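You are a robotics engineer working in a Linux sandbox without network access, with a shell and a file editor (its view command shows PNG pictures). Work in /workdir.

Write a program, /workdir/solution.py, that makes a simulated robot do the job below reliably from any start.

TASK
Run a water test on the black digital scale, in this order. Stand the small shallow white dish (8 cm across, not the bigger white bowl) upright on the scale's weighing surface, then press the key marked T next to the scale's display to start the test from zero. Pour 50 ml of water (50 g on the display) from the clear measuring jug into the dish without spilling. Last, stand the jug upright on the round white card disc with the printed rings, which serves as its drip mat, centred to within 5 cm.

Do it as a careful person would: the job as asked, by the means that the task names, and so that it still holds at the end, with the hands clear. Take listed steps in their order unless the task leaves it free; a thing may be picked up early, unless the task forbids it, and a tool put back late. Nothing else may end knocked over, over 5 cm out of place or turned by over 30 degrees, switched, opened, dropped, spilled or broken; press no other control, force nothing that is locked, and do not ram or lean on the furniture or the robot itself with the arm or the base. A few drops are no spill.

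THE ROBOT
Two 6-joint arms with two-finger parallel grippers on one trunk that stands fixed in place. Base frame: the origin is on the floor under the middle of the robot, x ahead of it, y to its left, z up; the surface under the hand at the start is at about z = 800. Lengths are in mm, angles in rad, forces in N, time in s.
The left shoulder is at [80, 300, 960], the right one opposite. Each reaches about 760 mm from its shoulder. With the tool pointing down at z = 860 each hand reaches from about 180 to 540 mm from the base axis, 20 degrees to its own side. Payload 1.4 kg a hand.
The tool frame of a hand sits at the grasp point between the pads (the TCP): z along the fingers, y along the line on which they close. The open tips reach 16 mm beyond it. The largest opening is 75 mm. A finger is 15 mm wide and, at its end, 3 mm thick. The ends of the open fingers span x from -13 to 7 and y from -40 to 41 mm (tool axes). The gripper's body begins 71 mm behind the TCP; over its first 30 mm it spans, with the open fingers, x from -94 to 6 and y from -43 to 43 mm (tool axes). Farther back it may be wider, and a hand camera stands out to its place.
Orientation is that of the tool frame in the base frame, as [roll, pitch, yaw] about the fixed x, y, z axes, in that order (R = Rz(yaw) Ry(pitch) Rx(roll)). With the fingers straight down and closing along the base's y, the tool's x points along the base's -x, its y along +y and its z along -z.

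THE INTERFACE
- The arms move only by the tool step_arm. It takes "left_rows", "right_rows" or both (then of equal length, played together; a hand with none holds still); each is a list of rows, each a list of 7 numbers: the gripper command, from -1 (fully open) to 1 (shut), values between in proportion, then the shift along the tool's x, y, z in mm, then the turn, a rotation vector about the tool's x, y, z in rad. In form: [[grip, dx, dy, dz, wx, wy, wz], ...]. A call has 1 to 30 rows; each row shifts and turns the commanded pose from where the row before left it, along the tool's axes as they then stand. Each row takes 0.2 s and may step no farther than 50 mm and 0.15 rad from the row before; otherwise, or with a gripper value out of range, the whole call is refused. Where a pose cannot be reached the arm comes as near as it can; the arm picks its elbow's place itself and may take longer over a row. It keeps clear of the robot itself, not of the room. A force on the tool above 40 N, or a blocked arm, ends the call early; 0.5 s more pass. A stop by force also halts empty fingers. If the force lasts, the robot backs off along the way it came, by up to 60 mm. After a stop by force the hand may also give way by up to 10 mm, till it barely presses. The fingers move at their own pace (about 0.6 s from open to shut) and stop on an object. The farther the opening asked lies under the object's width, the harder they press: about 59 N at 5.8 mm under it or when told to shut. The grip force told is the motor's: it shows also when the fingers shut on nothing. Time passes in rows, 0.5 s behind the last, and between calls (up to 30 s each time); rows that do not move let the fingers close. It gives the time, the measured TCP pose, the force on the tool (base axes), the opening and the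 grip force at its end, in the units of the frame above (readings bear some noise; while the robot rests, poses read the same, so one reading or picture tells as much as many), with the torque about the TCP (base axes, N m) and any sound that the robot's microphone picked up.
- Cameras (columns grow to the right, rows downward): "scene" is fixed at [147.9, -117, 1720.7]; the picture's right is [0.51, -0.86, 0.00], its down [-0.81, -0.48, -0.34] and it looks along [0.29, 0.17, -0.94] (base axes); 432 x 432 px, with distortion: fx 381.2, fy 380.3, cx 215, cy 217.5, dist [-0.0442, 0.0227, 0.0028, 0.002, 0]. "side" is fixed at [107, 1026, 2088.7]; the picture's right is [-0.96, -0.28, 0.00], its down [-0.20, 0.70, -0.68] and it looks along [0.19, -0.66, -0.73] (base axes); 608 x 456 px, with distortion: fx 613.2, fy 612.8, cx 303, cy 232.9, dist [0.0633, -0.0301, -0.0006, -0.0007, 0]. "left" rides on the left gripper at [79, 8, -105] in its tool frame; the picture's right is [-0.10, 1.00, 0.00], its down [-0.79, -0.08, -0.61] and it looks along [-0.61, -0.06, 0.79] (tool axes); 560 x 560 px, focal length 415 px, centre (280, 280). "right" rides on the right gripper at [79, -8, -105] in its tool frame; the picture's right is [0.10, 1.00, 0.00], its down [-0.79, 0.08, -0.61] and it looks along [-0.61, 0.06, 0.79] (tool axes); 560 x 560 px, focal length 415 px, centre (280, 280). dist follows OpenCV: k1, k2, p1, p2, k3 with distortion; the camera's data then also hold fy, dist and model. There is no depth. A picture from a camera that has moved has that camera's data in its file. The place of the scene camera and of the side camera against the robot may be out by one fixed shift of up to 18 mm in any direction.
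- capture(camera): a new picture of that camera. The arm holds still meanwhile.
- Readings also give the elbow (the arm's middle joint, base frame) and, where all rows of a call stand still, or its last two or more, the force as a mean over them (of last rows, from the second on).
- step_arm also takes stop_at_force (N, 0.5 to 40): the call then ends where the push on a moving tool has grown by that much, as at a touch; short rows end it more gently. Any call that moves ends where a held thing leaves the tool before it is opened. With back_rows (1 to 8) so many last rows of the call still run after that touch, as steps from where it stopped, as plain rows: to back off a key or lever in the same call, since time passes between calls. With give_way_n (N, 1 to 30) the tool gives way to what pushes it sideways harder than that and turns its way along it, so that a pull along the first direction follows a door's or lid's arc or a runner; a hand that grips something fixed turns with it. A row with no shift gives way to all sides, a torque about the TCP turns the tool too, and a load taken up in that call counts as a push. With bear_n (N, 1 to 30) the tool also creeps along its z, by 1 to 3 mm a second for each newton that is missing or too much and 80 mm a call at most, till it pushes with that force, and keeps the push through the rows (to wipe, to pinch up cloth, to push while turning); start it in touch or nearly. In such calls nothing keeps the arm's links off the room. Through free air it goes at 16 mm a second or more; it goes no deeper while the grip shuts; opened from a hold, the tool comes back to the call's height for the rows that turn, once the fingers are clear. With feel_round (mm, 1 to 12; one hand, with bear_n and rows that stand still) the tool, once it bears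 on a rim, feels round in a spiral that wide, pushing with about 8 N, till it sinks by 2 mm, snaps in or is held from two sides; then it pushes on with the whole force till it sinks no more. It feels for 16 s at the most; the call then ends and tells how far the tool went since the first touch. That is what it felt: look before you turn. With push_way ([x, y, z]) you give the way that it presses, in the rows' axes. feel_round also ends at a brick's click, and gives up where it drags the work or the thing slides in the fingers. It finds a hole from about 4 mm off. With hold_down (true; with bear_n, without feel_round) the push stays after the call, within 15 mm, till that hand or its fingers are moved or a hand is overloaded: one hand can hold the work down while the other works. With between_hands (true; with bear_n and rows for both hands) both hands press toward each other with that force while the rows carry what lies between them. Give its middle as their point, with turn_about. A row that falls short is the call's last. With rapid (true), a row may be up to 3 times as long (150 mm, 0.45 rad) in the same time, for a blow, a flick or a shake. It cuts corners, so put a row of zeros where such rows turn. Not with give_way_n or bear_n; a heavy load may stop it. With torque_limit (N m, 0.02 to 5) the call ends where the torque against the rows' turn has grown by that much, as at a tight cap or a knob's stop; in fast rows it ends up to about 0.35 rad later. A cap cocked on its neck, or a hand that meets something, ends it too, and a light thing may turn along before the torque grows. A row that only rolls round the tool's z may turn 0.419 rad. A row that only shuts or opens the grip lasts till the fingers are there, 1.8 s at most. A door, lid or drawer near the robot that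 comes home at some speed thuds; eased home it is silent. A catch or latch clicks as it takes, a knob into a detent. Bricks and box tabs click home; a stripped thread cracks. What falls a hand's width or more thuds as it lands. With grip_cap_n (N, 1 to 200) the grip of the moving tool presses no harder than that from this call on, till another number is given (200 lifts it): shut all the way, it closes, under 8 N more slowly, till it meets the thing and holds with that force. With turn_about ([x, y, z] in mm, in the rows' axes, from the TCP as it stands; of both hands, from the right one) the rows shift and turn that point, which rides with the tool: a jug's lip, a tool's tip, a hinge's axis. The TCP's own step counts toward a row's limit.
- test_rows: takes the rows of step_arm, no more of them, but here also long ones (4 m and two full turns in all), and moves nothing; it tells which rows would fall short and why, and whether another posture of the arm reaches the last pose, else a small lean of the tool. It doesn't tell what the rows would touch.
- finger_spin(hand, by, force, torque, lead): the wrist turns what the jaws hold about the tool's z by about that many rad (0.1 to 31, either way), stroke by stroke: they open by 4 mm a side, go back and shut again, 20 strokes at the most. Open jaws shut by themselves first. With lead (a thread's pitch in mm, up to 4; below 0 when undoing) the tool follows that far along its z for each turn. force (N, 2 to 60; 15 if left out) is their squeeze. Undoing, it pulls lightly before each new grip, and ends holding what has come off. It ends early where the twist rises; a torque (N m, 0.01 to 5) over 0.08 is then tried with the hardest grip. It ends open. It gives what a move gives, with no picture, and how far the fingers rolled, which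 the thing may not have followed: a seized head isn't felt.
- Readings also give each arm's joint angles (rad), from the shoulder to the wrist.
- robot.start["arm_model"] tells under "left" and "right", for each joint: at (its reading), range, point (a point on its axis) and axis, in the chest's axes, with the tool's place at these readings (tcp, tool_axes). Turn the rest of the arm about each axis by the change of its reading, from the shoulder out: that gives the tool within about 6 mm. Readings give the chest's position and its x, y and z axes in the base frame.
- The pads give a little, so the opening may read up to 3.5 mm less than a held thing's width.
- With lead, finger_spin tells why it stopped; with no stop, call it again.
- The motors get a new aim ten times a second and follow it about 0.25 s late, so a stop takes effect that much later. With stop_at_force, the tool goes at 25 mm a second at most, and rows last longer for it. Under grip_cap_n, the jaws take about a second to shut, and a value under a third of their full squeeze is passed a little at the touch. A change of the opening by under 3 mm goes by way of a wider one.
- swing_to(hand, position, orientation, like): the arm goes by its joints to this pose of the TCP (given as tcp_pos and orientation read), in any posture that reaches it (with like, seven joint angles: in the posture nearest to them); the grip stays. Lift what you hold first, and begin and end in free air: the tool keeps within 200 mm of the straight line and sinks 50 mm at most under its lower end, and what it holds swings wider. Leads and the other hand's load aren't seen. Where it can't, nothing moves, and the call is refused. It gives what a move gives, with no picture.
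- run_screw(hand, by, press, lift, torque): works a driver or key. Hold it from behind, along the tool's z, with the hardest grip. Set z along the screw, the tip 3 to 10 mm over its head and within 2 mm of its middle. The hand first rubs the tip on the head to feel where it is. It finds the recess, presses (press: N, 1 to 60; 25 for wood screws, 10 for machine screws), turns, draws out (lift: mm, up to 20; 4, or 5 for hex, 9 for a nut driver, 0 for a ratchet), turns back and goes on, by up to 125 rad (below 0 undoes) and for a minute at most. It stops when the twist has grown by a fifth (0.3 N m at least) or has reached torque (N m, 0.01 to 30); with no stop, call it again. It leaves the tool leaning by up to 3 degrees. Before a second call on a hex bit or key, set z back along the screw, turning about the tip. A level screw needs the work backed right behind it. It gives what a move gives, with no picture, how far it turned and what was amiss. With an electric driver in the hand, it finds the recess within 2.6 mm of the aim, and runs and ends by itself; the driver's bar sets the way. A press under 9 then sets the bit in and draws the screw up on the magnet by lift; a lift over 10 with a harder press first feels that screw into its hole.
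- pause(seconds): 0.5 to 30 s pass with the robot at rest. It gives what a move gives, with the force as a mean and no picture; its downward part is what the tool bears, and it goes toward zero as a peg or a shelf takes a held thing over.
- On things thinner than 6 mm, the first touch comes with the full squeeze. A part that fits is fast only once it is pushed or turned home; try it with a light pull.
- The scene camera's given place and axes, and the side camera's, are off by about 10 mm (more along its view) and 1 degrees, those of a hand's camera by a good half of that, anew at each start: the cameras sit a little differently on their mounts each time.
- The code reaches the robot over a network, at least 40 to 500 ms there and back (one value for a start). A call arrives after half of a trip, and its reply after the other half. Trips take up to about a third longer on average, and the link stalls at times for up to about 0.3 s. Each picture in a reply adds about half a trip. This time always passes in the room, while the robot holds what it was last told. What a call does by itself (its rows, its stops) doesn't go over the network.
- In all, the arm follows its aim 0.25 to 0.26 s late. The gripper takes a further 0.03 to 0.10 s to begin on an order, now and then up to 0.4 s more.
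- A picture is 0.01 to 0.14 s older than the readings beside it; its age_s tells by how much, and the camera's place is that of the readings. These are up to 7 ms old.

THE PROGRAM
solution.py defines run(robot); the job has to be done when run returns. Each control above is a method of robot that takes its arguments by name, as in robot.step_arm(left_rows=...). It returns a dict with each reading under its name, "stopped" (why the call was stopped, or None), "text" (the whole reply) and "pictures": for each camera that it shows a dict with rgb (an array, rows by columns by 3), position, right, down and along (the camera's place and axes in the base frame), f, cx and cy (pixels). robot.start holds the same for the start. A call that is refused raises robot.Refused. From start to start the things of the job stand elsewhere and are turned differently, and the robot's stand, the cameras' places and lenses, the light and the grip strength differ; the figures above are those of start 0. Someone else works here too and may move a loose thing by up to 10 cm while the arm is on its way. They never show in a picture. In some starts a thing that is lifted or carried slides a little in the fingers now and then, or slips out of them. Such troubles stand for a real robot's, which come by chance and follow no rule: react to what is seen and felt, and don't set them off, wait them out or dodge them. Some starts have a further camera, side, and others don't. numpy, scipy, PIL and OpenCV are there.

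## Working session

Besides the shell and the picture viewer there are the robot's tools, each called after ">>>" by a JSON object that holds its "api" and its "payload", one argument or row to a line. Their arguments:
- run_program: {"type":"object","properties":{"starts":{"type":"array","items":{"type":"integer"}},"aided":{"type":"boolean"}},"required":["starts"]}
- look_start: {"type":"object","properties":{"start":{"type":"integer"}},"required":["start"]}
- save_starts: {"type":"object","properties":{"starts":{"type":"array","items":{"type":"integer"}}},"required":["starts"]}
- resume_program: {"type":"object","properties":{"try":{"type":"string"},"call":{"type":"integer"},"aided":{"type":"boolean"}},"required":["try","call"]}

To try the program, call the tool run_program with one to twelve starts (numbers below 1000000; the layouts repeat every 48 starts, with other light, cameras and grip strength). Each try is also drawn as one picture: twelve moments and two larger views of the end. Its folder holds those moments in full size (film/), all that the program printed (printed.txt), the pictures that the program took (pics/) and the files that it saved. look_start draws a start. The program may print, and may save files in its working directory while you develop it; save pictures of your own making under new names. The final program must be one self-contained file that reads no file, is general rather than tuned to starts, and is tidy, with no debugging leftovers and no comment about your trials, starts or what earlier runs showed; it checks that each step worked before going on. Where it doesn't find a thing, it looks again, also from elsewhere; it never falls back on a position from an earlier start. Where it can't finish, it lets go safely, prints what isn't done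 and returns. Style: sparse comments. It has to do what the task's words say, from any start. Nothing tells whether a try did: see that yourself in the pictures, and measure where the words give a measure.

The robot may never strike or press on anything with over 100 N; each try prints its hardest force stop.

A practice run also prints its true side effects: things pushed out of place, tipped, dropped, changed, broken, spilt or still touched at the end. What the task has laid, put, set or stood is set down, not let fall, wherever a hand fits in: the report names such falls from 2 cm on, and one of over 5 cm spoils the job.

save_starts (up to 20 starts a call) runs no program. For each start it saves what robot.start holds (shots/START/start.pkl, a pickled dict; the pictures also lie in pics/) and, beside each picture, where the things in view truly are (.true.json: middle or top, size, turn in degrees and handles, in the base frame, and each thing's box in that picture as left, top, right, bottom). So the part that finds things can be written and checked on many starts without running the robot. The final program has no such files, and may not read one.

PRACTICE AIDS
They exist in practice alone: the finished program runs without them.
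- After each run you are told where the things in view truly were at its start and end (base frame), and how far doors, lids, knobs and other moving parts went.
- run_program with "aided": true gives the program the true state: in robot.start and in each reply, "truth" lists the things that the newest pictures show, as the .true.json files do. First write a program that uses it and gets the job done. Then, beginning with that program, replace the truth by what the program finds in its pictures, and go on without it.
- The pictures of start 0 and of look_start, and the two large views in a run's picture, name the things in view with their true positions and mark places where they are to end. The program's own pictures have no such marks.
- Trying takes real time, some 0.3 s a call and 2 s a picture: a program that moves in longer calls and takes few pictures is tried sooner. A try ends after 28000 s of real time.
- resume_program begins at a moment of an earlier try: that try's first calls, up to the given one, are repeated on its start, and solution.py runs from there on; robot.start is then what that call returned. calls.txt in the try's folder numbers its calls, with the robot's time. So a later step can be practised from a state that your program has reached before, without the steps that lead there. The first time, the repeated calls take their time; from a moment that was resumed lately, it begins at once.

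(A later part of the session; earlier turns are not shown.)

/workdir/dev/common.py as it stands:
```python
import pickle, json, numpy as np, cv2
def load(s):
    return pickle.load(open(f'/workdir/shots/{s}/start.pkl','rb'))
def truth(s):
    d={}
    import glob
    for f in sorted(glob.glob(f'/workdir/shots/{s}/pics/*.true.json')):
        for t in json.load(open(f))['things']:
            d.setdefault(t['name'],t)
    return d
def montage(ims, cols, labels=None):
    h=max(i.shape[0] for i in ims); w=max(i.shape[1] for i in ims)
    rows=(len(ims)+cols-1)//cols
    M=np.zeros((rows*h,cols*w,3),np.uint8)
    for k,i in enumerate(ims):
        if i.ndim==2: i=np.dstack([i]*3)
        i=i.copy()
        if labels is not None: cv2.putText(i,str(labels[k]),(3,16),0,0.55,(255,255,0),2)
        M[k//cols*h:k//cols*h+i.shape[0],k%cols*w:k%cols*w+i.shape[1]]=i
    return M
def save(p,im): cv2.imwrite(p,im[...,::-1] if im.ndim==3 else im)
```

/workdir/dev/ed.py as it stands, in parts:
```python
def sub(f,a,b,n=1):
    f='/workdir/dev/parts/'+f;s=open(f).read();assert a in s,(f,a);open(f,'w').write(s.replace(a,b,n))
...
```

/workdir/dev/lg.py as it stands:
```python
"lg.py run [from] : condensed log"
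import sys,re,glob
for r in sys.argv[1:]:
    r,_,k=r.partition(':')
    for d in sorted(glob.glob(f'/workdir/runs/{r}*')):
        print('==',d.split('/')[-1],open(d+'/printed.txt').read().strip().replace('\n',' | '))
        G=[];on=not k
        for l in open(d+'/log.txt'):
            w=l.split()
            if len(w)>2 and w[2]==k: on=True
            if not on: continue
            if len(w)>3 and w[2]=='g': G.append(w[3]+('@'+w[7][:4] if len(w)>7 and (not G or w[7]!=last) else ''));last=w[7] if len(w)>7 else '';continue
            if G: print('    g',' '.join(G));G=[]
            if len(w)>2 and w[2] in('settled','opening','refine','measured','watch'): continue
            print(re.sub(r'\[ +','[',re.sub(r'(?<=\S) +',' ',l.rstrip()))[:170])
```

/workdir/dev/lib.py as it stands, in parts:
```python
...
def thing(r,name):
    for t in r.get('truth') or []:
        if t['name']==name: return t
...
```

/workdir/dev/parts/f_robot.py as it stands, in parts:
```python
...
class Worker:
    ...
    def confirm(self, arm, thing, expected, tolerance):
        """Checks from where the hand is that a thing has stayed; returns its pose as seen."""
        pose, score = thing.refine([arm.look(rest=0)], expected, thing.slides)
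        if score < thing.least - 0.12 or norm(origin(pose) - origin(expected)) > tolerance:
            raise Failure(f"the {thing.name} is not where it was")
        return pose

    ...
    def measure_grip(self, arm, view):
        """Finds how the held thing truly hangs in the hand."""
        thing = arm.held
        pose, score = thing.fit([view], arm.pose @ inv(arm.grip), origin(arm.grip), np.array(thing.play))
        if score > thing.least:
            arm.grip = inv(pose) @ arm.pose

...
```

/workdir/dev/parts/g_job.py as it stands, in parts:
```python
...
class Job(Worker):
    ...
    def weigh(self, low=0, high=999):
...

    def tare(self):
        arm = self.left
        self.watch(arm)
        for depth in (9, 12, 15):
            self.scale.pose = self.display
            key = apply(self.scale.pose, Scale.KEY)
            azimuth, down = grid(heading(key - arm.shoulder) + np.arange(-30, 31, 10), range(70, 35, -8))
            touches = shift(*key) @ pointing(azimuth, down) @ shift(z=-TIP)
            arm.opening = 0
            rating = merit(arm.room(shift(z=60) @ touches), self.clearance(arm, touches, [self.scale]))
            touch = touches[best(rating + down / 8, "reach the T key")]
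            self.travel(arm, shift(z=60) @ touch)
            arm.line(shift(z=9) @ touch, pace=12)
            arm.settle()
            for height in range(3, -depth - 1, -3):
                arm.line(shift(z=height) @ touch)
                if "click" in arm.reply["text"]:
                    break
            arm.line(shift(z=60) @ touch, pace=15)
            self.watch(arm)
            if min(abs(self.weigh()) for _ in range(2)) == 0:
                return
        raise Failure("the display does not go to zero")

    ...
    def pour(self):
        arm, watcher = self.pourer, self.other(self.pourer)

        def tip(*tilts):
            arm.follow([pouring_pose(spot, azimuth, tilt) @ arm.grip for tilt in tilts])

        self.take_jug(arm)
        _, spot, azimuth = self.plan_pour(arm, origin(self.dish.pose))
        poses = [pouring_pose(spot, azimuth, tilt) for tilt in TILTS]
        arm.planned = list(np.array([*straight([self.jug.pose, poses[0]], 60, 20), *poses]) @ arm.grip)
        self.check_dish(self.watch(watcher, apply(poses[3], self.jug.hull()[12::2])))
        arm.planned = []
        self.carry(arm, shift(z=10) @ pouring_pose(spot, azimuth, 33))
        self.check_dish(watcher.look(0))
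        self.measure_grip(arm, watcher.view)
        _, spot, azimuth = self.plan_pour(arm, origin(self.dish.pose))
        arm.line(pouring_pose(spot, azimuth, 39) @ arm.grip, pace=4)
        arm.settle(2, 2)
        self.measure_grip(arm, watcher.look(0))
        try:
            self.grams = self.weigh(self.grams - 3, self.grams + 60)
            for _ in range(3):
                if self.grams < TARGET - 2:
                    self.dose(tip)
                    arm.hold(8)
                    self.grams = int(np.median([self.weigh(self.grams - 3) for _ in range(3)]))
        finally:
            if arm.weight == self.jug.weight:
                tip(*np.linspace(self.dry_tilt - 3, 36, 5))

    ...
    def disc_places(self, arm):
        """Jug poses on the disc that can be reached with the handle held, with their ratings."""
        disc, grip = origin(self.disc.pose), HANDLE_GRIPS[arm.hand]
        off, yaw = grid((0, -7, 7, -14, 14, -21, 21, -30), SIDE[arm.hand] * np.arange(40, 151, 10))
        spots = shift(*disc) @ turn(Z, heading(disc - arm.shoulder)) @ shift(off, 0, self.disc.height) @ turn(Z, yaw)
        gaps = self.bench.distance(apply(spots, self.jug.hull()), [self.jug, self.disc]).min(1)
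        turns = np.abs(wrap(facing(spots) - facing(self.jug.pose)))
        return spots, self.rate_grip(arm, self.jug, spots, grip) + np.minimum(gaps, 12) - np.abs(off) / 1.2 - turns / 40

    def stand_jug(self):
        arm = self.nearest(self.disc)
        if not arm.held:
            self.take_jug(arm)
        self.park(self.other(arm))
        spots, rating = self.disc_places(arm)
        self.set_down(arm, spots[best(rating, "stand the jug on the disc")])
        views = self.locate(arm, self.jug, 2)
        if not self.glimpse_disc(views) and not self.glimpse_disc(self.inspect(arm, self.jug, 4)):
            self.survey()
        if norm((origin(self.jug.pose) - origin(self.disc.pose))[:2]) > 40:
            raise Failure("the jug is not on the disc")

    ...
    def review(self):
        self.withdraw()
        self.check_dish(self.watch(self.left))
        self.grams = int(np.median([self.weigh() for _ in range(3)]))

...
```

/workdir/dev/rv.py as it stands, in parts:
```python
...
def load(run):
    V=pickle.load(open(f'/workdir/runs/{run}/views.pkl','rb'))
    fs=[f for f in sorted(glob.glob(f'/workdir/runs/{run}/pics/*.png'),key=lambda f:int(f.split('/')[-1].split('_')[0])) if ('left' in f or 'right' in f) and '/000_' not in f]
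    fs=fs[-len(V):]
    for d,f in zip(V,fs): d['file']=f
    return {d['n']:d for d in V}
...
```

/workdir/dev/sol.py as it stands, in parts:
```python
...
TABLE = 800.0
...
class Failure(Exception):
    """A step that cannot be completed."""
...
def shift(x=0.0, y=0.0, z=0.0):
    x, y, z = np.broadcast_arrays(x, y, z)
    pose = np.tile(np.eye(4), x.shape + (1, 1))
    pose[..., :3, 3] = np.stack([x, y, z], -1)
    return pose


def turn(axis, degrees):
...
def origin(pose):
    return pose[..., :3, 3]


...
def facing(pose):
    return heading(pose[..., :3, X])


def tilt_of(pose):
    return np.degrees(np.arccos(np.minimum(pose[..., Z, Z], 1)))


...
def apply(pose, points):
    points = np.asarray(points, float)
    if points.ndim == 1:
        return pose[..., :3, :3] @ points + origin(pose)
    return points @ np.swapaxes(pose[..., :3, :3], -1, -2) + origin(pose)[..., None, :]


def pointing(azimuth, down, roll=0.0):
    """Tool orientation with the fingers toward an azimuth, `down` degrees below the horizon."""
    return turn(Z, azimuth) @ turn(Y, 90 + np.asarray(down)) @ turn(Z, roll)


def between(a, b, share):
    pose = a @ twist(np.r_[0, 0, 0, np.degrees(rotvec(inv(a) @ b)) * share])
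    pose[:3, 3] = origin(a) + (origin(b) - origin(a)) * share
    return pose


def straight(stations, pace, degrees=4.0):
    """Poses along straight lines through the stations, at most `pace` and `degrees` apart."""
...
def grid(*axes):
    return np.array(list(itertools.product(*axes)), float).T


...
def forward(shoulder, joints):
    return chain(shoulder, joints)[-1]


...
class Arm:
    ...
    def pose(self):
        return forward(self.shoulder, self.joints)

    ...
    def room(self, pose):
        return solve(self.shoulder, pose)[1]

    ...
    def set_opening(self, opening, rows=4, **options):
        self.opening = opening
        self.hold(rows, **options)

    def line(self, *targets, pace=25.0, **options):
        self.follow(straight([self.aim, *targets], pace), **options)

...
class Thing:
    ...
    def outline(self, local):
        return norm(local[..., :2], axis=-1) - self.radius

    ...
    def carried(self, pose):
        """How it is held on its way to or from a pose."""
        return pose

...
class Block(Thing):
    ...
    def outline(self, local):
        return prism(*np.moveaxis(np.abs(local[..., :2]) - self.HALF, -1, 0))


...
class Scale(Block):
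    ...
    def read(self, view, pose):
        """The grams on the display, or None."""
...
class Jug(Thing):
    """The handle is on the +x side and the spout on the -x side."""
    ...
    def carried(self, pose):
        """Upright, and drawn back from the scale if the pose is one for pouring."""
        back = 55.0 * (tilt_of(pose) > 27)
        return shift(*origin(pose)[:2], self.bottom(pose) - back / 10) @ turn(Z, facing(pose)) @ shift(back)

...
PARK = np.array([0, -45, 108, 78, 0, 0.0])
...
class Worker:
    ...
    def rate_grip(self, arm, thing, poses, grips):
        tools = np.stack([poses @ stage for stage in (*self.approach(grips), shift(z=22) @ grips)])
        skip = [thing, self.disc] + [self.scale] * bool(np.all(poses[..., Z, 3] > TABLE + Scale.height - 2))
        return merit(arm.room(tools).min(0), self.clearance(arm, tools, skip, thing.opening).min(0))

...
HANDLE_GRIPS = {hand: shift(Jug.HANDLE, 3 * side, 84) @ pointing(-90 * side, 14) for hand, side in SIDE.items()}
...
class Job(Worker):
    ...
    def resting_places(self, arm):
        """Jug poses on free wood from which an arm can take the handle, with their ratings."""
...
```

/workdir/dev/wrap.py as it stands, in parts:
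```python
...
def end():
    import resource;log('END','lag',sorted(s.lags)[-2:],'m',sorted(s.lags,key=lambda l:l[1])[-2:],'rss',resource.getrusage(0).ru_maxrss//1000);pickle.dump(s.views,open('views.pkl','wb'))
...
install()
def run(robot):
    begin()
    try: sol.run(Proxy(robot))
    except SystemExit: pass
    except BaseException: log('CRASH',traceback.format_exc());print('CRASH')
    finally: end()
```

```bash
cd /workdir/dev; python lg.py 043:tare | grep -v KNOCK | cut -c1-200
```

```text
== 043_start22 the dish is not where it was | the display shows 52 g | done
 166.1 #89 tare
 169.6 #92 search scale 0.91 err [-3.6 -0.6 -0.3]
 177.2 #97 TEXT heard: click
 184.2 #101 search scale 0.91 err [-4.3 -0.9 0. ]
    g 0
    g 0
 184.2 #103 pour
 184.2 #103 take_jug left
 190.3 #104 locate right jug
 199.6 #110 search jug 0.54 err [-0.5 0.4 0.5] tilt 0/0 yaw 1
 199.6 #110 shift_jug right
 199.6 #110 grasp right jug left
 229.8 #129 grasped off [0.2 -1.5 -0.7] [-0.6 -0.4 -0.4] gap 4.8 lag 3 held err [-0.1 -4.2 -0.6] tilt 1/0 yaw -1 [800.0, 945.0]
 229.8 #129 set_down right
 239.0 #131 carried off [-3.6 0.2 3.3] [-0.1 -0.2 -0.2] gap 4.8 lag 2 held err [0.7 -4.7 1.1] tilt 0/1 yaw 0 [800.0, 947.0]
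 243.9 #133 released err [4.1 -4.6 0.5] tilt 0/0 yaw 0
 248.8 #134 locate left jug
 258.6 #140 search jug 0.55 err [-1.2 -0.4 0.5] tilt 0/0 yaw 1
 258.6 #140 grasp left jug right
 285.8 #158 grasped off [0.1 -1.4 1.7] [-1.1 -0.1 0.4] gap 9.9 lag 2 held err [-0.5 -0.2 2.6] tilt 1/1 yaw 1 [800.0, 947.0]
 291.6 #161 search scale 0.80 err [-3.6 0.1 0.2]
 291.6 #161 search dish 0.78 err [-3.9 0. 0. ] tilt 0/0
 299.0 #162 carried off [0.1 -0.5 3.3] [-0. -0.2 -0.2] gap 9.7 lag 39 held err [0. -4.1 -0.2] tilt 33/35 yaw 2 [832.0, 1051.0]
 299.0 #163 search dish 0.79 err [-3.9 -1.3 0. ] tilt 0/0
 299.0 #163 fit jug 0.35 err [-2.7 0.3 -1.5] tilt 34/35 yaw 3
 302.8 #167 fit jug 0.34 err [-2.2 -0.5 -2.2] tilt 40/41 yaw 1
    g 0@38.5
 302.8 #168 dose
    g 0@41.1 0@42.4 0@43.4 0@44.4 0@44.9 0@46.4 0@47.5 0@48.3 0@49.4 0@50.5 2@51.1 3 3 4 9@52.6 14 16 18 20 28@53.1 31 33 35 37 39 41 42 43 44 45 46 47 48 52@47.3 52 52
 334.6 #221 stand_jug
 334.6 #221 take_jug right
 339.4 #222 set_down left
 346.1 #223 carried off [6.3 -1.1 16.9] [-1.7 -2.7 0.1] gap 9.7 lag 27 held err [2.8 -0.9 12.3] tilt 3/4 yaw 5 [797.0, 956.0]
 346.1 #224 MOVED measuring jug [485.0, 77.0, 876.0] 61.0 -> [491.0, 77.0, 872.0] 63.0 0
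 351.1 #225 released err [-10.2 0.6 0.5] tilt 0/0 yaw 3
 354.1 #226 locate left jug
 363.9 #232 search jug 0.53 err [-1.7 -0.2 0.5] tilt 0/0 yaw -0
 363.9 #232 shift_jug left
 363.9 #232 grasp left jug right
 393.2 #250 grasped off [1. -1.3 0.6] [-0.5 -0.3 -0.1] gap 3.6 lag 6 held err [-0.5 -3.1 0.7] tilt 1/0 yaw -2 [800.0, 946.0]
 393.2 #250 set_down left
 403.6 #252 carried off [-2.2 1.1 4.8] [0.1 -0.1 -0.4] gap 3.6 lag 4 held err [-4.5 -1.2 1.2] tilt 0/2 yaw -2 [799.0, 949.0]
 403.6 #253 MOVED measuring jug [456.0, -62.0, 874.0] -16.0 -> [458.0, -61.0, 872.0] -16.0 0
 408.5 #254 released err [-4. -3.6 0.5] tilt 0/0 yaw -2
 413.3 #255 locate right jug
 421.9 #261 search jug 0.54 err [-1.3 1.7 0.5] tilt 0/0 yaw -2
 421.9 #261 grasp right jug left
 447.8 #277 grasped off [1.3 0.5 0.2] [0.3 0.8 -0.5] gap 9.7 lag 4 held err [2.1 1.9 0.9] tilt 1/0 yaw -2 [800.0, 946.0]
 447.8 #277 set_down right
 454.5 #278 carried off [0.3 -1.8 0.8] [0.7 -0.2 -0.8] gap 9.7 lag 11 held err [2.1 2.3 -0.8] tilt 1/1 yaw -1 [800.0, 949.0]
 460.1 #280 released err [0.7 4.8 -1.5] tilt 0/0 yaw -1
 460.1 #280 locate right jug
 469.1 #286 search jug 0.50 err [-1.4 0.7 -1.5] tilt 0/0 yaw -1
 469.1 #286 glimpse 0.25 err [10. 85. 0.] tilt 0/0
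 469.1 #286 glimpse 0.61 err [5. -2. 0.] tilt 0/0
 469.1 #286 review
 480.2 #290 search scale 0.91 err [-3.9 -1.5 -0.5]
 480.2 #290 search dish 0.74 err [-3.9 -1.6 0. ] tilt 0/0
    g 52
    g 52
    g 52
 486.7 #294 END lag [(47, -17, 217), (48, -16, 216)] m [(47, -17, 217), (48, -16, 216)] rss 478
```

```bash
cd /workdir/dev; grep -h " fit " ../runs/0{38,39,40,41,43}*/log.txt | sed 's/\[ */[/; s/  */ /g' | awk '{print $4,$5,$7,$8,$9,$10,$11,$12}' | sort | awk '{printf "%s | ", $0; if (NR%2==0) print ""}' | cut -c1-140; python - <<'EOF'
s=open('wrap.py').read()
s=s.replace("def run(robot):\n","""def upright(P,z): return shift(*origin(P)[:2],z)@turn(Z,facing(P))
_carry=Job.carry
def carry(j,arm,goal,land=False):
    t=arm.held;key=t.name+('-land' if land else '')+('-rim' if t is j.jug and arm.grip[2,2]<-.5 else '')
    if key in s.drops:
        gap=s.drops.pop(key);start=upright(arm.aim@inv(arm.grip),TABLE+24);end=upright(t.carried(goal),TABLE+24)
        p=between(start,end,.5)
        if gap is not None:
            e=end.copy();e[:2,3]=j.scale.pose[:2,3];ps=straight([start,end,e],2);p=shift(z=6)@ps[np.argmax(j.scale.outline(apply(inv(j.scale.pose),origin(ps)))<gap)]
        _carry(j,arm,p);arm.held=None;arm.set_opening(t.opening,3);arm.weight=0;arm.line(shift(z=25)@arm.aim@shift(z=-50));arm.set_opening(0,5);arm.held=t
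        raise Failure('EMULATED drop '+key)
    return _carry(j,arm,goal,land)
Job.carry=carry
def drops(robot):
    import json;from common import truth
    D=json.load(open('/workdir/dev/drops.json'));T={t['name']:t for t in robot.start.get('truth') or []}
    for k,v in D.items():
        U=truth(int(k));N=[n for n in('dip dish','measuring jug','braiding disc') if n in T and n in U]
        if N and all(norm(np.subtract(T[n]['centre'],U[n]['centre']))<2 for n in N): return v
    return {}
def run(robot):
    s.drops=drops(robot)
""")
open('wrap.py','w').write(s)
EOF
echo '{"6":{"dish":12,"jug":25},"8":{"dish":-8,"jug":null,"jug-land":null},"10":{"dish":20,"jug":8},"11":{"jug-rim-land":null,"jug-land-rim":null,"jug":40,"dish":3}}' > drops.json; python mock.py 6 8 10 11 | cut -c1-100
```

```text
dish 0.39 [0. 5.5 -5.3] tilt 13/5  | dish 0.54 [1.4 -3.6 -3.3] tilt 16/11  | 
dish 0.56 [-1.7 0.8 -6. ] tilt 14/11 | dish 0.56 [-6.3 4.2 2.9] tilt 16/20  | 
dish 0.59 [1.5 4.7 3.5] tilt 31/23  | dish 0.62 [-4.5 -0.1 -0.2] tilt 20/23  | 
dish 0.63 [-2.7 -1.7 1.1] tilt 14/14  | dish 0.66 [-0.9 -1.1 -1.9] tilt 11/10  | 
dish 0.70 [1.3 -4.9 -2. ] tilt 4/4 | dish 0.71 [2.1 -3.5 -7.5] tilt 9/8  | 
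dish 0.72 [-1.6 -3.4 -2.6] tilt 16/17  | dish 0.73 [-2.1 -4.2 -3.2] tilt 15/15  | 
dish 0.76 [-0.4 -1.2 -5.3] tilt 23/21  | jug 0.32 [-0.6 1.2 -0.6] tilt 40/42 yaw | 
jug 0.32 [-1.5 -0.5 -0.2] tilt 33/36 yaw | jug 0.34 [-2.2 -0.5 -2.2] tilt 40/41 yaw | 
jug 0.35 [-2.7 0.3 -1.5] tilt 34/35 yaw | jug 0.36 [-1.8 -0.9 -2.1] tilt 39/40 yaw | 
jug 0.38 [-0.7 -1.2 -2.3] tilt 34/35 yaw | jug 0.39 [0.6 -0. -0.3] tilt 34/35 yaw | 
jug 0.41 [-2.8 -1. -2.6] tilt 39/40 yaw | jug 0.45 [-0.8 0. -1. ] tilt 41/41 | 
jug 0.45 [-1.4 -0. -1.1] tilt 35/36 yaw | jug 0.45 [-3.4 1.4 -1.8] tilt 35/36 yaw | 
jug 0.46 [0.8 0. 0.8] tilt 39/40 yaw | jug 0.48 [0.1 -1.4 1.2] tilt 34/35 yaw | 
jug 0.52 [-0.1 -1.9 1.5] tilt 40/40 yaw | 
6 done r sh 1 t 348 cpu 4 dish [-0.  0.] off 0 room:4car aim:4 table:4gra arms:173pou clutter:63car 
8 done r sh 0 t 308 cpu 3 dish [0. 0.] off 0 room:4pre aim:4pre table:4gra arms:189pou clutter:76car
10 done r sh 0 t 305 cpu 3 dish [-0.  0.] off 0 room:3tra aim:3tra table:4gra arms:173pou clutter:59
11 done r sh 1 t 353 cpu 4 dish [0. 0.] off 0 room:4pre aim:5 table:4gra arms:189pou clutter:60car tgrep: ../runs/038*/log.txt: No such file or directory
```

```bash
cd /workdir/dev; cat > t.py <<'EOF'
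from ed import *
sub('f_robot.py','''        if score > thing.least:
            arm.grip''','''        if score > thing.least - 0.1:
            arm.grip''')
sub('f_robot.py','score < thing.least - 0.12 or','score < thing.least - 0.1 or')
sub('g_job.py','self.weigh(self.grams - 3, self.grams + 60)','self.weigh(0, self.grams + 60)')
sub('g_job.py','''                    self.grams = int(np.median([self.weigh(self.grams - 3) for _ in range(3)]))''','''                    self.grams = self.weigh_thrice()''')
sub('g_job.py','''        self.grams = int(np.median([self.weigh() for _ in range(3)]))''','''        self.grams = self.weigh_thrice()''')
sub('g_job.py','''    def tare(self):''','''    def weigh_thrice(self):
        return sorted(self.weigh() for _ in range(3))[1]

    def tare(self):''')
sub('g_job.py','if min(abs(self.weigh()) for _ in range(2)) == 0:','if self.weigh_thrice() == 0:')
sub('g_job.py','''        if norm((origin(self.jug.pose) - origin(self.disc.pose))[:2]) > 40:''','''        if norm((apply(self.jug.pose, [(0, 0, 0), (15, 0, 0)]) - origin(self.disc.pose))[:, :2], axis=1).max() > 42:''')
sub('g_job.py','''shift(off, 0, self.disc.height) @ turn(Z, yaw)
''','''shift(off, 0, self.disc.height)
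        spots = spots @ turn(Z, yaw) @ shift(-4)
''')
EOF
python t.py; sh build.sh; python mock.py 39 3 33 | cut -c1-100
```

```text
39  None sh 0 t 76 cpu 0 dish [-282.  188.] off 291 room:4pre aim:4pre table:70pre arms:436pre clutt
3 done r sh 1 t 348 cpu 4 dish [0. 0.] off 4 room:-2rel aim:-2rel table:4gra arms:179pou clutter:75c
33  None sh 0 t 76 cpu 0 dish [-118.  204.] off 206 room:5pre aim:5pre table:67pre arms:436pre clutt
Traceback (most recent call last):
  File "/workdir/dev/mock.py", line 86, in go
    with contextlib.redirect_stdout(o): run(M)
                                        ~~~^^^
  File "/workdir/dev/sol.py", line 1525, in run
    stage()
    ~~~~~^^
  File "/workdir/dev/sol.py", line 1511, in work
    getattr(self, self.steps[0])()
    ~~~~~~~~~~~~~~~~~~~~~~~~~~~~^^
  File "/workdir/dev/mock.py", line 60, in g
    try: return f(self,*a,**k)
                ~^^^^^^^^^^^^^
  File "/workdir/dev/sol.py", line 1220, in prepare
    self.survey(calibrate=True)
    ~~~~~~~~~~~^^^^^^^^^^^^^^^^
  File "/workdir/dev/sol.py", line 1007, in survey
    self.bench.map(views + [overview])
    ~~~~~~~~~~~~~~^^^^^^^^^^^^^^^^^^^^
  File "/workdir/dev/sol.py", line 869, in map
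    box.pose, score = box.search(views, *self.WHOLE, self.vacant)
                      ~~~~~~~~~~^^^^^^^^^^^^^^^^^^^^^^^^^^^^^^^^^
  File "/workdir/dev/mock.py", line 67, in <lambda>
    Thing.search=lambda t,*a:(standing(t),.9)
                              ~~~~~~~~^^^
  File "/workdir/dev/mock.py", line 65, in standing
    if t.name is None: c=M.T['gift box lid'];return shift(*c['centre'][:2],800)@turn(Z,c['yaw'])
                         ~~~^^^^^^^^^^^^^^^^
KeyError: 'gift box lid'
Traceback (most recent call last):
  File "/workdir/dev/mock.py", line 86, in go
    with contextlib.redirect_stdout(o): run(M)
                                        ~~~^^^
  File "/workdir/dev/sol.py", line 1525, in run
    stage()
    ~~~~~^^
  File "/workdir/dev/sol.py", line 1511, in work
    getattr(self, self.steps[0])()
    ~~~~~~~~~~~~~~~~~~~~~~~~~~~~^^
  File "/workdir/dev/mock.py", line 60, in g
    try: return f(self,*a,**k)
                ~^^^^^^^^^^^^^
  File "/workdir/dev/sol.py", line 1220, in prepare
    self.survey(calibrate=True)
    ~~~~~~~~~~~^^^^^^^^^^^^^^^^
  File "/workdir/dev/sol.py", line 1007, in survey
    self.bench.map(views + [overview])
    ~~~~~~~~~~~~~~^^^^^^^^^^^^^^^^^^^^
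  File "/workdir/dev/sol.py", line 869, in map
    box.pose, score = box.search(views, *self.WHOLE, self.vacant)
                      ~~~~~~~~~~^^^^^^^^^^^^^^^^^^^^^^^^^^^^^^^^^
  File "/workdir/dev/mock.py", line 67, in <lambda>
    Thing.search=lambda t,*a:(standing(t),.9)
                              ~~~~~~~~^^^
  File "/workdir/dev/mock.py", line 65, in standing
    if t.name is None: c=M.T['gift box lid'];return shift(*c['centre'][:2],800)@turn(Z,c['yaw'])
                         ~~~^^^^^^^^^^^^^^^^
KeyError: 'gift box lid'
```

>>> {"api": "run_program", "payload": {
  "starts": [6,8,10,11],
  "aided": true
}}

```text
start 6: the program ran to its end; ended at 403 s after 236 calls; force stops 0; side effects: none; picture: runs/044_start6/film.png
truly, at the start (base frame, mm): dip dish middle [427.0, 280.0, 815.0], turned 72.0 degrees; kitchen scale pan top [658.0, 40.0, 818.0], turned -90.0 degrees; kitchen scale tare button middle [554.0, -15.0, 819.0], slid to -0.0 (shut 0.0, open 2.0); measuring jug middle [559.0, -350.0, 872.0], turned -19.0 degrees; braiding disc middle [721.0, -276.0, 801.0], turned 85.0 degrees; spray bottle middle [405.0, 525.0, 935.0], turned -180.0 degrees; gift box lid middle [645.0, 255.0, 824.0], turned -86.0 degrees; gift box middle [645.0, 255.0, 815.0], turned -86.0 degrees; sponge middle [515.0, 525.0, 816.0]; spray bottle trigger middle [442.0, 525.0, 1025.0], turned to -0.0 degrees (shut 0.0, open 20.0); silver bangle middle [645.0, 430.0, 804.0], turned -90.0 degrees; resin pendant middle [713.0, 373.0, 803.0], turned -30.0 degrees; copper wire reel middle [740.0, 285.0, 810.0], turned -90.0 degrees; silver ring middle [715.0, 430.0, 803.0], turned -90.0 degrees; kitchen scale middle [640.0, 40.0, 809.0], turned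 -90.0 degrees; steel bench block middle [645.0, -570.0, 810.0], turned -85.0 degrees
truly, at the end (base frame, mm): dip dish middle [655.0, 41.0, 833.0], turned 24.0 degrees; kitchen scale pan top [658.0, 40.0, 818.0], turned -90.0 degrees; kitchen scale tare button middle [554.0, -15.0, 819.0], slid to -0.0 (shut 0.0, open 2.0); measuring jug middle [593.0, -97.0, 879.0], turned -112.0 degrees; braiding disc middle [721.0, -276.0, 801.0], turned 85.0 degrees; spray bottle trigger middle [442.0, 525.0, 1025.0], turned to -0.0 degrees (shut 0.0, open 20.0); spray bottle middle [405.0, 525.0, 935.0], turned -180.0 degrees
truly, parts that move: kitchen scale tare button slides from 0 (shut) to 2 (open) mm: -0 at the start, -0 to 0.7 on the way, -0 at the end; spray bottle trigger turns from 0 (shut) to 20 (open) degrees: -0 at the start, -0 to -0 on the way, -0 at the end; eye pin bag zip turns from 0 (shut) to 80 (open) degrees: -0 at the start, -0 to -0 on the way, -0 at the end; tweezer leg turns from 0 (shut) to 8 (open) degrees: -0 at the start, -0 to -0 on the way, -0 at the end; amber bracelet fifth link turns from 0 (shut) to 100 (open) degrees: 0 at the start, 0 to 0 on the way, 0 at the end; green bag zip turns from 0 (shut) to 80 (open) degrees: -0 at the start, -0 to -0 on the way, -0 at the end; dark bracelet last link turns from 0 (shut) to 100 (open) degrees: -0 at the start, -0 to -0 on the way, -0 at the end
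EMULATED drop dish
EMULATED drop jug
there is no room to move the jug
there is no room to move the jug
there is no room to move the jug
there is no room to move the jug
there is no room to move the jug
there is no room to move the jug
there is no room to move the jug
there is no room to move the jug
the display shows 0 g
not done: pouring 50 g, standing the jug on its mat, the final check

start 8: the program ran to its end; ended at 410 s after 317 calls; force stops 0; side effects: none; picture: runs/044_start8/film.png
truly, at the start (base frame, mm): dip dish middle [460.0, 309.0, 815.0], turned 71.0 degrees; kitchen scale pan top [608.0, 90.0, 818.0], turned -90.0 degrees; kitchen scale tare button middle [504.0, 35.0, 819.0], slid to -0.0 (shut 0.0, open 2.0); measuring jug middle [486.0, -174.0, 872.0], turned -88.0 degrees; braiding disc middle [614.0, -281.0, 801.0], turned 105.0 degrees; gift box lid middle [595.0, 305.0, 824.0], turned -86.0 degrees; gift box middle [595.0, 305.0, 815.0], turned -86.0 degrees; spray bottle middle [355.0, 575.0, 935.0], turned -180.0 degrees; silver bangle middle [595.0, 480.0, 804.0], turned -90.0 degrees; sponge middle [465.0, 575.0, 816.0]; kitchen scale middle [590.0, 90.0, 809.0], turned -90.0 degrees; resin pendant middle [663.0, 423.0, 803.0], turned -30.0 degrees; copper wire reel middle [690.0, 335.0, 810.0], turned -90.0 degrees; spray bottle trigger middle [392.0, 575.0, 1025.0], turned to -0.0 degrees (shut 0.0, open 20.0); silver ring middle [665.0, 480.0, 803.0], turned -90.0 degrees; steel bench block middle [595.0, -520.0, 810.0], turned -85.0 degrees
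truly, at the end (base frame, mm): dip dish middle [609.0, 85.0, 833.0], turned 47.0 degrees; kitchen scale pan top [608.0, 90.0, 818.0], turned -90.0 degrees; kitchen scale tare button middle [504.0, 35.0, 819.0], slid to -0.0 (shut 0.0, open 2.0); measuring jug middle [616.0, -294.0, 874.0], turned -88.0 degrees; braiding disc middle [614.0, -281.0, 801.0], turned 105.0 degrees; spray bottle trigger middle [392.0, 575.0, 1025.0], turned to -0.0 degrees (shut 0.0, open 20.0); spray bottle middle [355.0, 575.0, 935.0], turned -180.0 degrees
truly, parts that move: kitchen scale tare button slides from 0 (shut) to 2 (open) mm: -0 at the start, -0 to 0.9 on the way, -0 at the end; spray bottle trigger turns from 0 (shut) to 20 (open) degrees: -0 at the start, -0 to -0 on the way, -0 at the end; tweezer leg turns from 0 (shut) to 8 (open) degrees: -0 at the start, -0 to -0 on the way, -0 at the end; dark bracelet last link turns from 0 (shut) to 100 (open) degrees: -0 at the start, -0 to -0 on the way, -0 at the end; eye pin bag zip turns from 0 (shut) to 80 (open) degrees: -0 at the start, -0 to -0 on the way, -0 at the end; amber bracelet first link turns from 0 (shut) to 100 (open) degrees: -0 at the start, -0 to -0 on the way, -0 at the end; head pin bag zip turns from 0 (shut) to 80 (open) degrees: -0 at the start, -0 to -0 on the way, -0 at the end; green bag zip turns from 0 (shut) to 80 (open) degrees: -0 at the start, -0 to -0 on the way, -0 at the end
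EMULATED drop dish
EMULATED drop jug
EMULATED drop jug-land
the display shows 50 g
done

start 10: the program ran to its end; ended at 405 s after 211 calls; force stops 0; side effects: none; picture: runs/044_start10/film.png
truly, at the start (base frame, mm): dip dish middle [456.0, 262.0, 815.0], turned 26.0 degrees; kitchen scale pan top [658.0, 40.0, 818.0], turned -90.0 degrees; kitchen scale tare button middle [554.0, -15.0, 819.0], slid to -0.0 (shut 0.0, open 2.0); measuring jug middle [514.0, -364.0, 872.0], turned -118.0 degrees; braiding disc middle [698.0, -135.0, 801.0], turned -57.0 degrees; spray bottle middle [405.0, 525.0, 935.0], turned -180.0 degrees; gift box lid middle [645.0, 255.0, 824.0], turned -86.0 degrees; sponge middle [515.0, 525.0, 816.0]; gift box middle [645.0, 255.0, 815.0], turned -86.0 degrees; spray bottle trigger middle [442.0, 525.0, 1025.0], turned to -0.0 degrees (shut 0.0, open 20.0); silver bangle middle [645.0, 430.0, 804.0], turned -90.0 degrees; resin pendant middle [713.0, 373.0, 803.0], turned -30.0 degrees; copper wire reel middle [740.0, 285.0, 810.0], turned -90.0 degrees; silver ring middle [715.0, 430.0, 803.0], turned -90.0 degrees; kitchen scale middle [640.0, 40.0, 809.0], turned -90.0 degrees; steel bench block middle [645.0, -570.0, 810.0], turned -85.0 degrees
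truly, at the end (base frame, mm): dip dish middle [656.0, 48.0, 833.0], turned -10.0 degrees; kitchen scale pan top [658.0, 40.0, 818.0], turned -90.0 degrees; kitchen scale tare button middle [554.0, -15.0, 819.0], slid to -0.0 (shut 0.0, open 2.0); measuring jug middle [604.0, -95.0, 879.0], turned -109.0 degrees; braiding disc middle [698.0, -135.0, 801.0], turned -57.0 degrees; spray bottle trigger middle [442.0, 525.0, 1025.0], turned to -0.0 degrees (shut 0.0, open 20.0); spray bottle middle [405.0, 525.0, 935.0], turned -180.0 degrees
truly, parts that move: kitchen scale tare button slides from 0 (shut) to 2 (open) mm: -0 at the start, -0 to 1.5 on the way, -0 at the end; spray bottle trigger turns from 0 (shut) to 20 (open) degrees: -0 at the start, -0 to -0 on the way, -0 at the end; tweezer leg turns from 0 (shut) to 8 (open) degrees: -0 at the start, -0 to -0 on the way, -0 at the end; amber bracelet first link turns from 0 (shut) to 100 (open) degrees: -0 at the start, -0 to -0 on the way, -0 at the end; amber bracelet second link turns from 0 (shut) to 100 (open) degrees: -0 at the start, -0 to -0 on the way, -0 at the end; head pin bag zip turns from 0 (shut) to 80 (open) degrees: -0 at the start, -0 to -0 on the way, -0 at the end; eye pin bag zip turns from 0 (shut) to 80 (open) degrees: -0 at the start, -0 to -0 on the way, -0 at the end; dark bracelet last link turns from 0 (shut) to 100 (open) degrees: -0 at the start, -0 to -0 on the way, -0 at the end
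EMULATED drop dish
EMULATED drop jug
there is no room to move the jug
there is no room to move the jug
there is no room to move the jug
there is no room to move the jug
there is no room to move the jug
there is no room to move the jug
there is no room to move the jug
there is no room to move the jug
the display shows 0 g
not done: pouring 50 g, standing the jug on its mat, the final check

start 11: the program ran to its end; ended at 459 s after 367 calls; force stops 0; side effects: none; picture: runs/044_start11/film.png
truly, at the start (base frame, mm): dip dish middle [388.0, 248.0, 815.0], turned -114.0 degrees; kitchen scale pan top [608.0, 90.0, 818.0], turned -90.0 degrees; kitchen scale tare button middle [504.0, 35.0, 819.0], slid to -0.0 (shut 0.0, open 2.0); measuring jug middle [435.0, -162.0, 872.0], turned -136.0 degrees; braiding disc middle [644.0, -118.0, 801.0], turned 11.0 degrees; gift box lid middle [595.0, 305.0, 824.0], turned -86.0 degrees; gift box middle [595.0, 305.0, 815.0], turned -86.0 degrees; spray bottle middle [355.0, 575.0, 935.0], turned -180.0 degrees; silver bangle middle [595.0, 480.0, 804.0], turned -90.0 degrees; sponge middle [465.0, 575.0, 816.0]; kitchen scale middle [590.0, 90.0, 809.0], turned -90.0 degrees; resin pendant middle [663.0, 423.0, 803.0], turned -30.0 degrees; copper wire reel middle [690.0, 335.0, 810.0], turned -90.0 degrees; steel bench block middle [595.0, -520.0, 810.0], turned -85.0 degrees; spray bottle trigger middle [392.0, 575.0, 1025.0], turned to -0.0 degrees (shut 0.0, open 20.0); silver ring middle [665.0, 480.0, 803.0], turned -90.0 degrees
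truly, at the end (base frame, mm): dip dish middle [608.0, 86.0, 833.0], turned -142.0 degrees; kitchen scale pan top [608.0, 90.0, 818.0], turned -90.0 degrees; kitchen scale tare button middle [504.0, 35.0, 819.0], slid to -0.0 (shut 0.0, open 2.0); measuring jug middle [636.0, -125.0, 874.0], turned -101.0 degrees; braiding disc middle [644.0, -118.0, 801.0], turned 11.0 degrees; spray bottle trigger middle [392.0, 575.0, 1025.0], turned to -0.0 degrees (shut 0.0, open 20.0); spray bottle middle [355.0, 575.0, 935.0], turned -180.0 degrees
truly, parts that move: kitchen scale tare button slides from 0 (shut) to 2 (open) mm: -0 at the start, -0 to 1 on the way, -0 at the end; spray bottle trigger turns from 0 (shut) to 20 (open) degrees: -0 at the start, -0 to -0 on the way, -0 at the end; eye pin bag zip turns from 0 (shut) to 80 (open) degrees: -0 at the start, -0 to -0 on the way, -0 at the end; tweezer leg turns from 0 (shut) to 8 (open) degrees: -0 at the start, -0 to -0 on the way, -0 at the end; amber bracelet first link turns from 0 (shut) to 100 (open) degrees: -0 at the start, -0 to -0 on the way, -0 at the end; dark bracelet last link turns from 0 (shut) to 100 (open) degrees: -0 at the start, -0 to -0 on the way, -0 at the end; green bag zip turns from 0 (shut) to 80 (open) degrees: -0 at the start, -0 to -0 on the way, -0 at the end; earring hook turns from 0 (shut) to 80 (open) degrees: 0 at the start, 0 to 0 on the way, 0 at the end
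EMULATED drop dish
EMULATED drop jug-land-rim
EMULATED drop jug
the display shows 50 g
done
```

```bash
cd /workdir/dev; python brief.py 044
```

```text
== 044_start10
   130.5 #71 FAIL EMULATED drop dish
   249.8 #145 FAIL EMULATED drop jug
   284.6 #161 FAIL there is no room to move the jug
   301.7 #168 FAIL there is no room to move the jug
   318.0 #175 FAIL there is no room to move the jug
   334.3 #182 FAIL there is no room to move the jug
   350.5 #189 FAIL there is no room to move the jug
   366.8 #196 FAIL there is no room to move the jug
   383.6 #203 FAIL there is no room to move the jug
   400.1 #210 FAIL there is no room to move the jug
   405.3 #211 END lag [(51, -1, 142)] m [(51, -1, 142)] rss 482
   min sscale:0.77 sdish:0.73 sdisc:0.81 sjug:0.43 sNone:0.37 fdish:0.51 | err gras:3#90 carr:6#96 rele:73#147 seardi:4#76 meas:6#95 searsc:4#141 searju:3#196 | onset None []
== 044_start11
   117.6 #68 FAIL EMULATED drop dish
   224.2 #142 FAIL EMULATED drop jug-land-rim
   278.7 #175 FAIL EMULATED drop jug
   459.2 #367 END lag [(47, -25, 349), (55, 2, 172)] m [(47, -25, 349), (55, 2, 172)] rss 492
   min sscale:0.79 sdish:0.70 sdisc:0.76 sjug:0.43 sNone:0.57 fdish:0.72 fjug:0.47 | err gras:7#168 carr:6#87 rele:60#177 seardi:5#73 meas:5#242 searsc:3#171 searju:3#191 | onset ('3', '52.8') [('50', '47.9')]
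== 044_start6
   116.0 #67 FAIL EMULATED drop dish
   264.2 #170 FAIL EMULATED drop jug
   292.5 #186 FAIL there is no room to move the jug
   308.3 #193 FAIL there is no room to move the jug
   322.8 #200 FAIL there is no room to move the jug
   337.8 #207 FAIL there is no room to move the jug
   352.9 #214 FAIL there is no room to move the jug
   367.9 #221 FAIL there is no room to move the jug
   383.0 #228 FAIL there is no room to move the jug
   398.1 #235 FAIL there is no room to move the jug
   402.6 #236 END lag [(50, -1, 167)] m [(50, -1, 167)] rss 485
   min sscale:0.77 sdish:0.73 sdisc:0.77 sjug:0.46 sNone:0.54 fdish:0.69 | err gras:5#136 carr:7#137 rele:48#172 seardi:3#97 meas:3#91 searsc:4#166 searju:3#228 | onset None []
== 044_start8
   117.0 #68 FAIL EMULATED drop dish
   221.6 #143 FAIL EMULATED drop jug
   326.2 #270 FAIL EMULATED drop jug-land
   409.7 #317 END lag [(61, -3, 267), (61, -2, 140)] m [(61, -3, 267), (61, -2, 140)] rss 487
   min sscale:0.80 sdish:0.73 sdisc:0.76 sjug:0.48 sNone:0.31 fdish:0.67 fjug:0.42 | err gras:5#87 carr:7#179 rele:73#145 seardi:5#73 meas:4#91 searsc:2#313 searju:2#309 | onset ('8', '53.6') [('50', '47.6')]
```

```bash
cd /workdir/dev; python lg.py 044_start6 | sed -n '/EMULATED drop jug$/,$p' | head -12 | cut -c1-150; cat > t.py <<'EOF'
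import pickle,glob,sol,numpy as np,rv
from sol import *
np.set_printoptions(suppress=True,precision=1,linewidth=170)
for r in('044_start6','044_start10'):
    f=sorted(glob.glob(f'/workdir/runs/{r}/snap*.pkl'),key=lambda f:int(f.split('snap')[1][:-4]))[-1]
    j=pickle.load(open(f,'rb'));print(j.jug.pose,tilt_of(j.jug.pose));arm=j.right
    for a in j.arms.values(): a.aim=forward(a.shoulder,PARK)
    spots,rating=j.resting_places(arm);print(len(spots),np.isfinite(rating).sum())
    around, side, down = grid([*range(45, 140, 15), *range(-135, -40, 15)], (90, -90), (80, 70, 60))
    grips = turn(Z, around) @ shift(Jug.radius - 2, 0, 128) @ pointing(side, down)
    t=j.rate_grip(arm,j.jug,j.jug.pose,grips);ok=t>-np.inf
    print(np.c_[around,side,down,t,arm.room(j.jug.pose@grips),arm.room(shift(*origin(j.jug.pose)+[0,0,25])@turn(Z,facing(j.jug.pose))@grips)][ok])
    print(j.rate_grip(arm,j.jug,j.jug.pose,HANDLE_GRIPS['right']))
EOF
python t.py
```

```text
 264.2 #170 FAIL EMULATED drop jug
 268.9 #172 released err [-47.2 9.9 1.5] tilt 18/15 yaw -4
 268.9 #172 pour
 268.9 #172 take_jug right
 277.0 #174 locate right jug
 285.1 #180 search jug 0.46 err [-1.6 0. -0.1] tilt 16/15 yaw 0
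 292.5 #186 search jug 0.49 err [-1.4 -0.6 -2.2] tilt 16/15 yaw 0
 292.5 #186 shift_jug right
 292.5 #186 FAIL there is no room to move the jug
 292.5 #186 pour
 292.5 #186 take_jug right
 297.7 #187 locate right jug
[[ -0.4   0.9   0.  594.1]
 [ -0.9  -0.3  -0.3 -65.9]
 [ -0.2  -0.1   1.  812.1]
 [  0.    0.    0.    1. ]] 15.005135809416881
940 792
[[  45.    90.    60.    15.2    9.2   -8. ]
 [-135.   -90.    60.    18.7   12.8   -9.2]
 [-120.   -90.    60.    20.    19.2   -2.6]
 [-105.   -90.    60.    20.    21.9    0.7]
 [ -90.   -90.    60.    18.6   20.3    0.4]]
20.0
[[ -0.3   0.9   0.  605.9]
 [ -0.9  -0.3  -0.3 -62.5]
 [ -0.3  -0.1   1.  813.1]
 [  0.    0.    0.    1. ]] 15.517542119725919
1024 942
[[-135.   -90.    60.    16.8   10.6  -14.2]
 [-120.   -90.    60.    20.    16.3   -8.4]
 [-105.   -90.    60.    20.    18.2   -5.8]
 [ -90.   -90.    60.    13.7   15.5   -7. ]]
15.294703165690105
```

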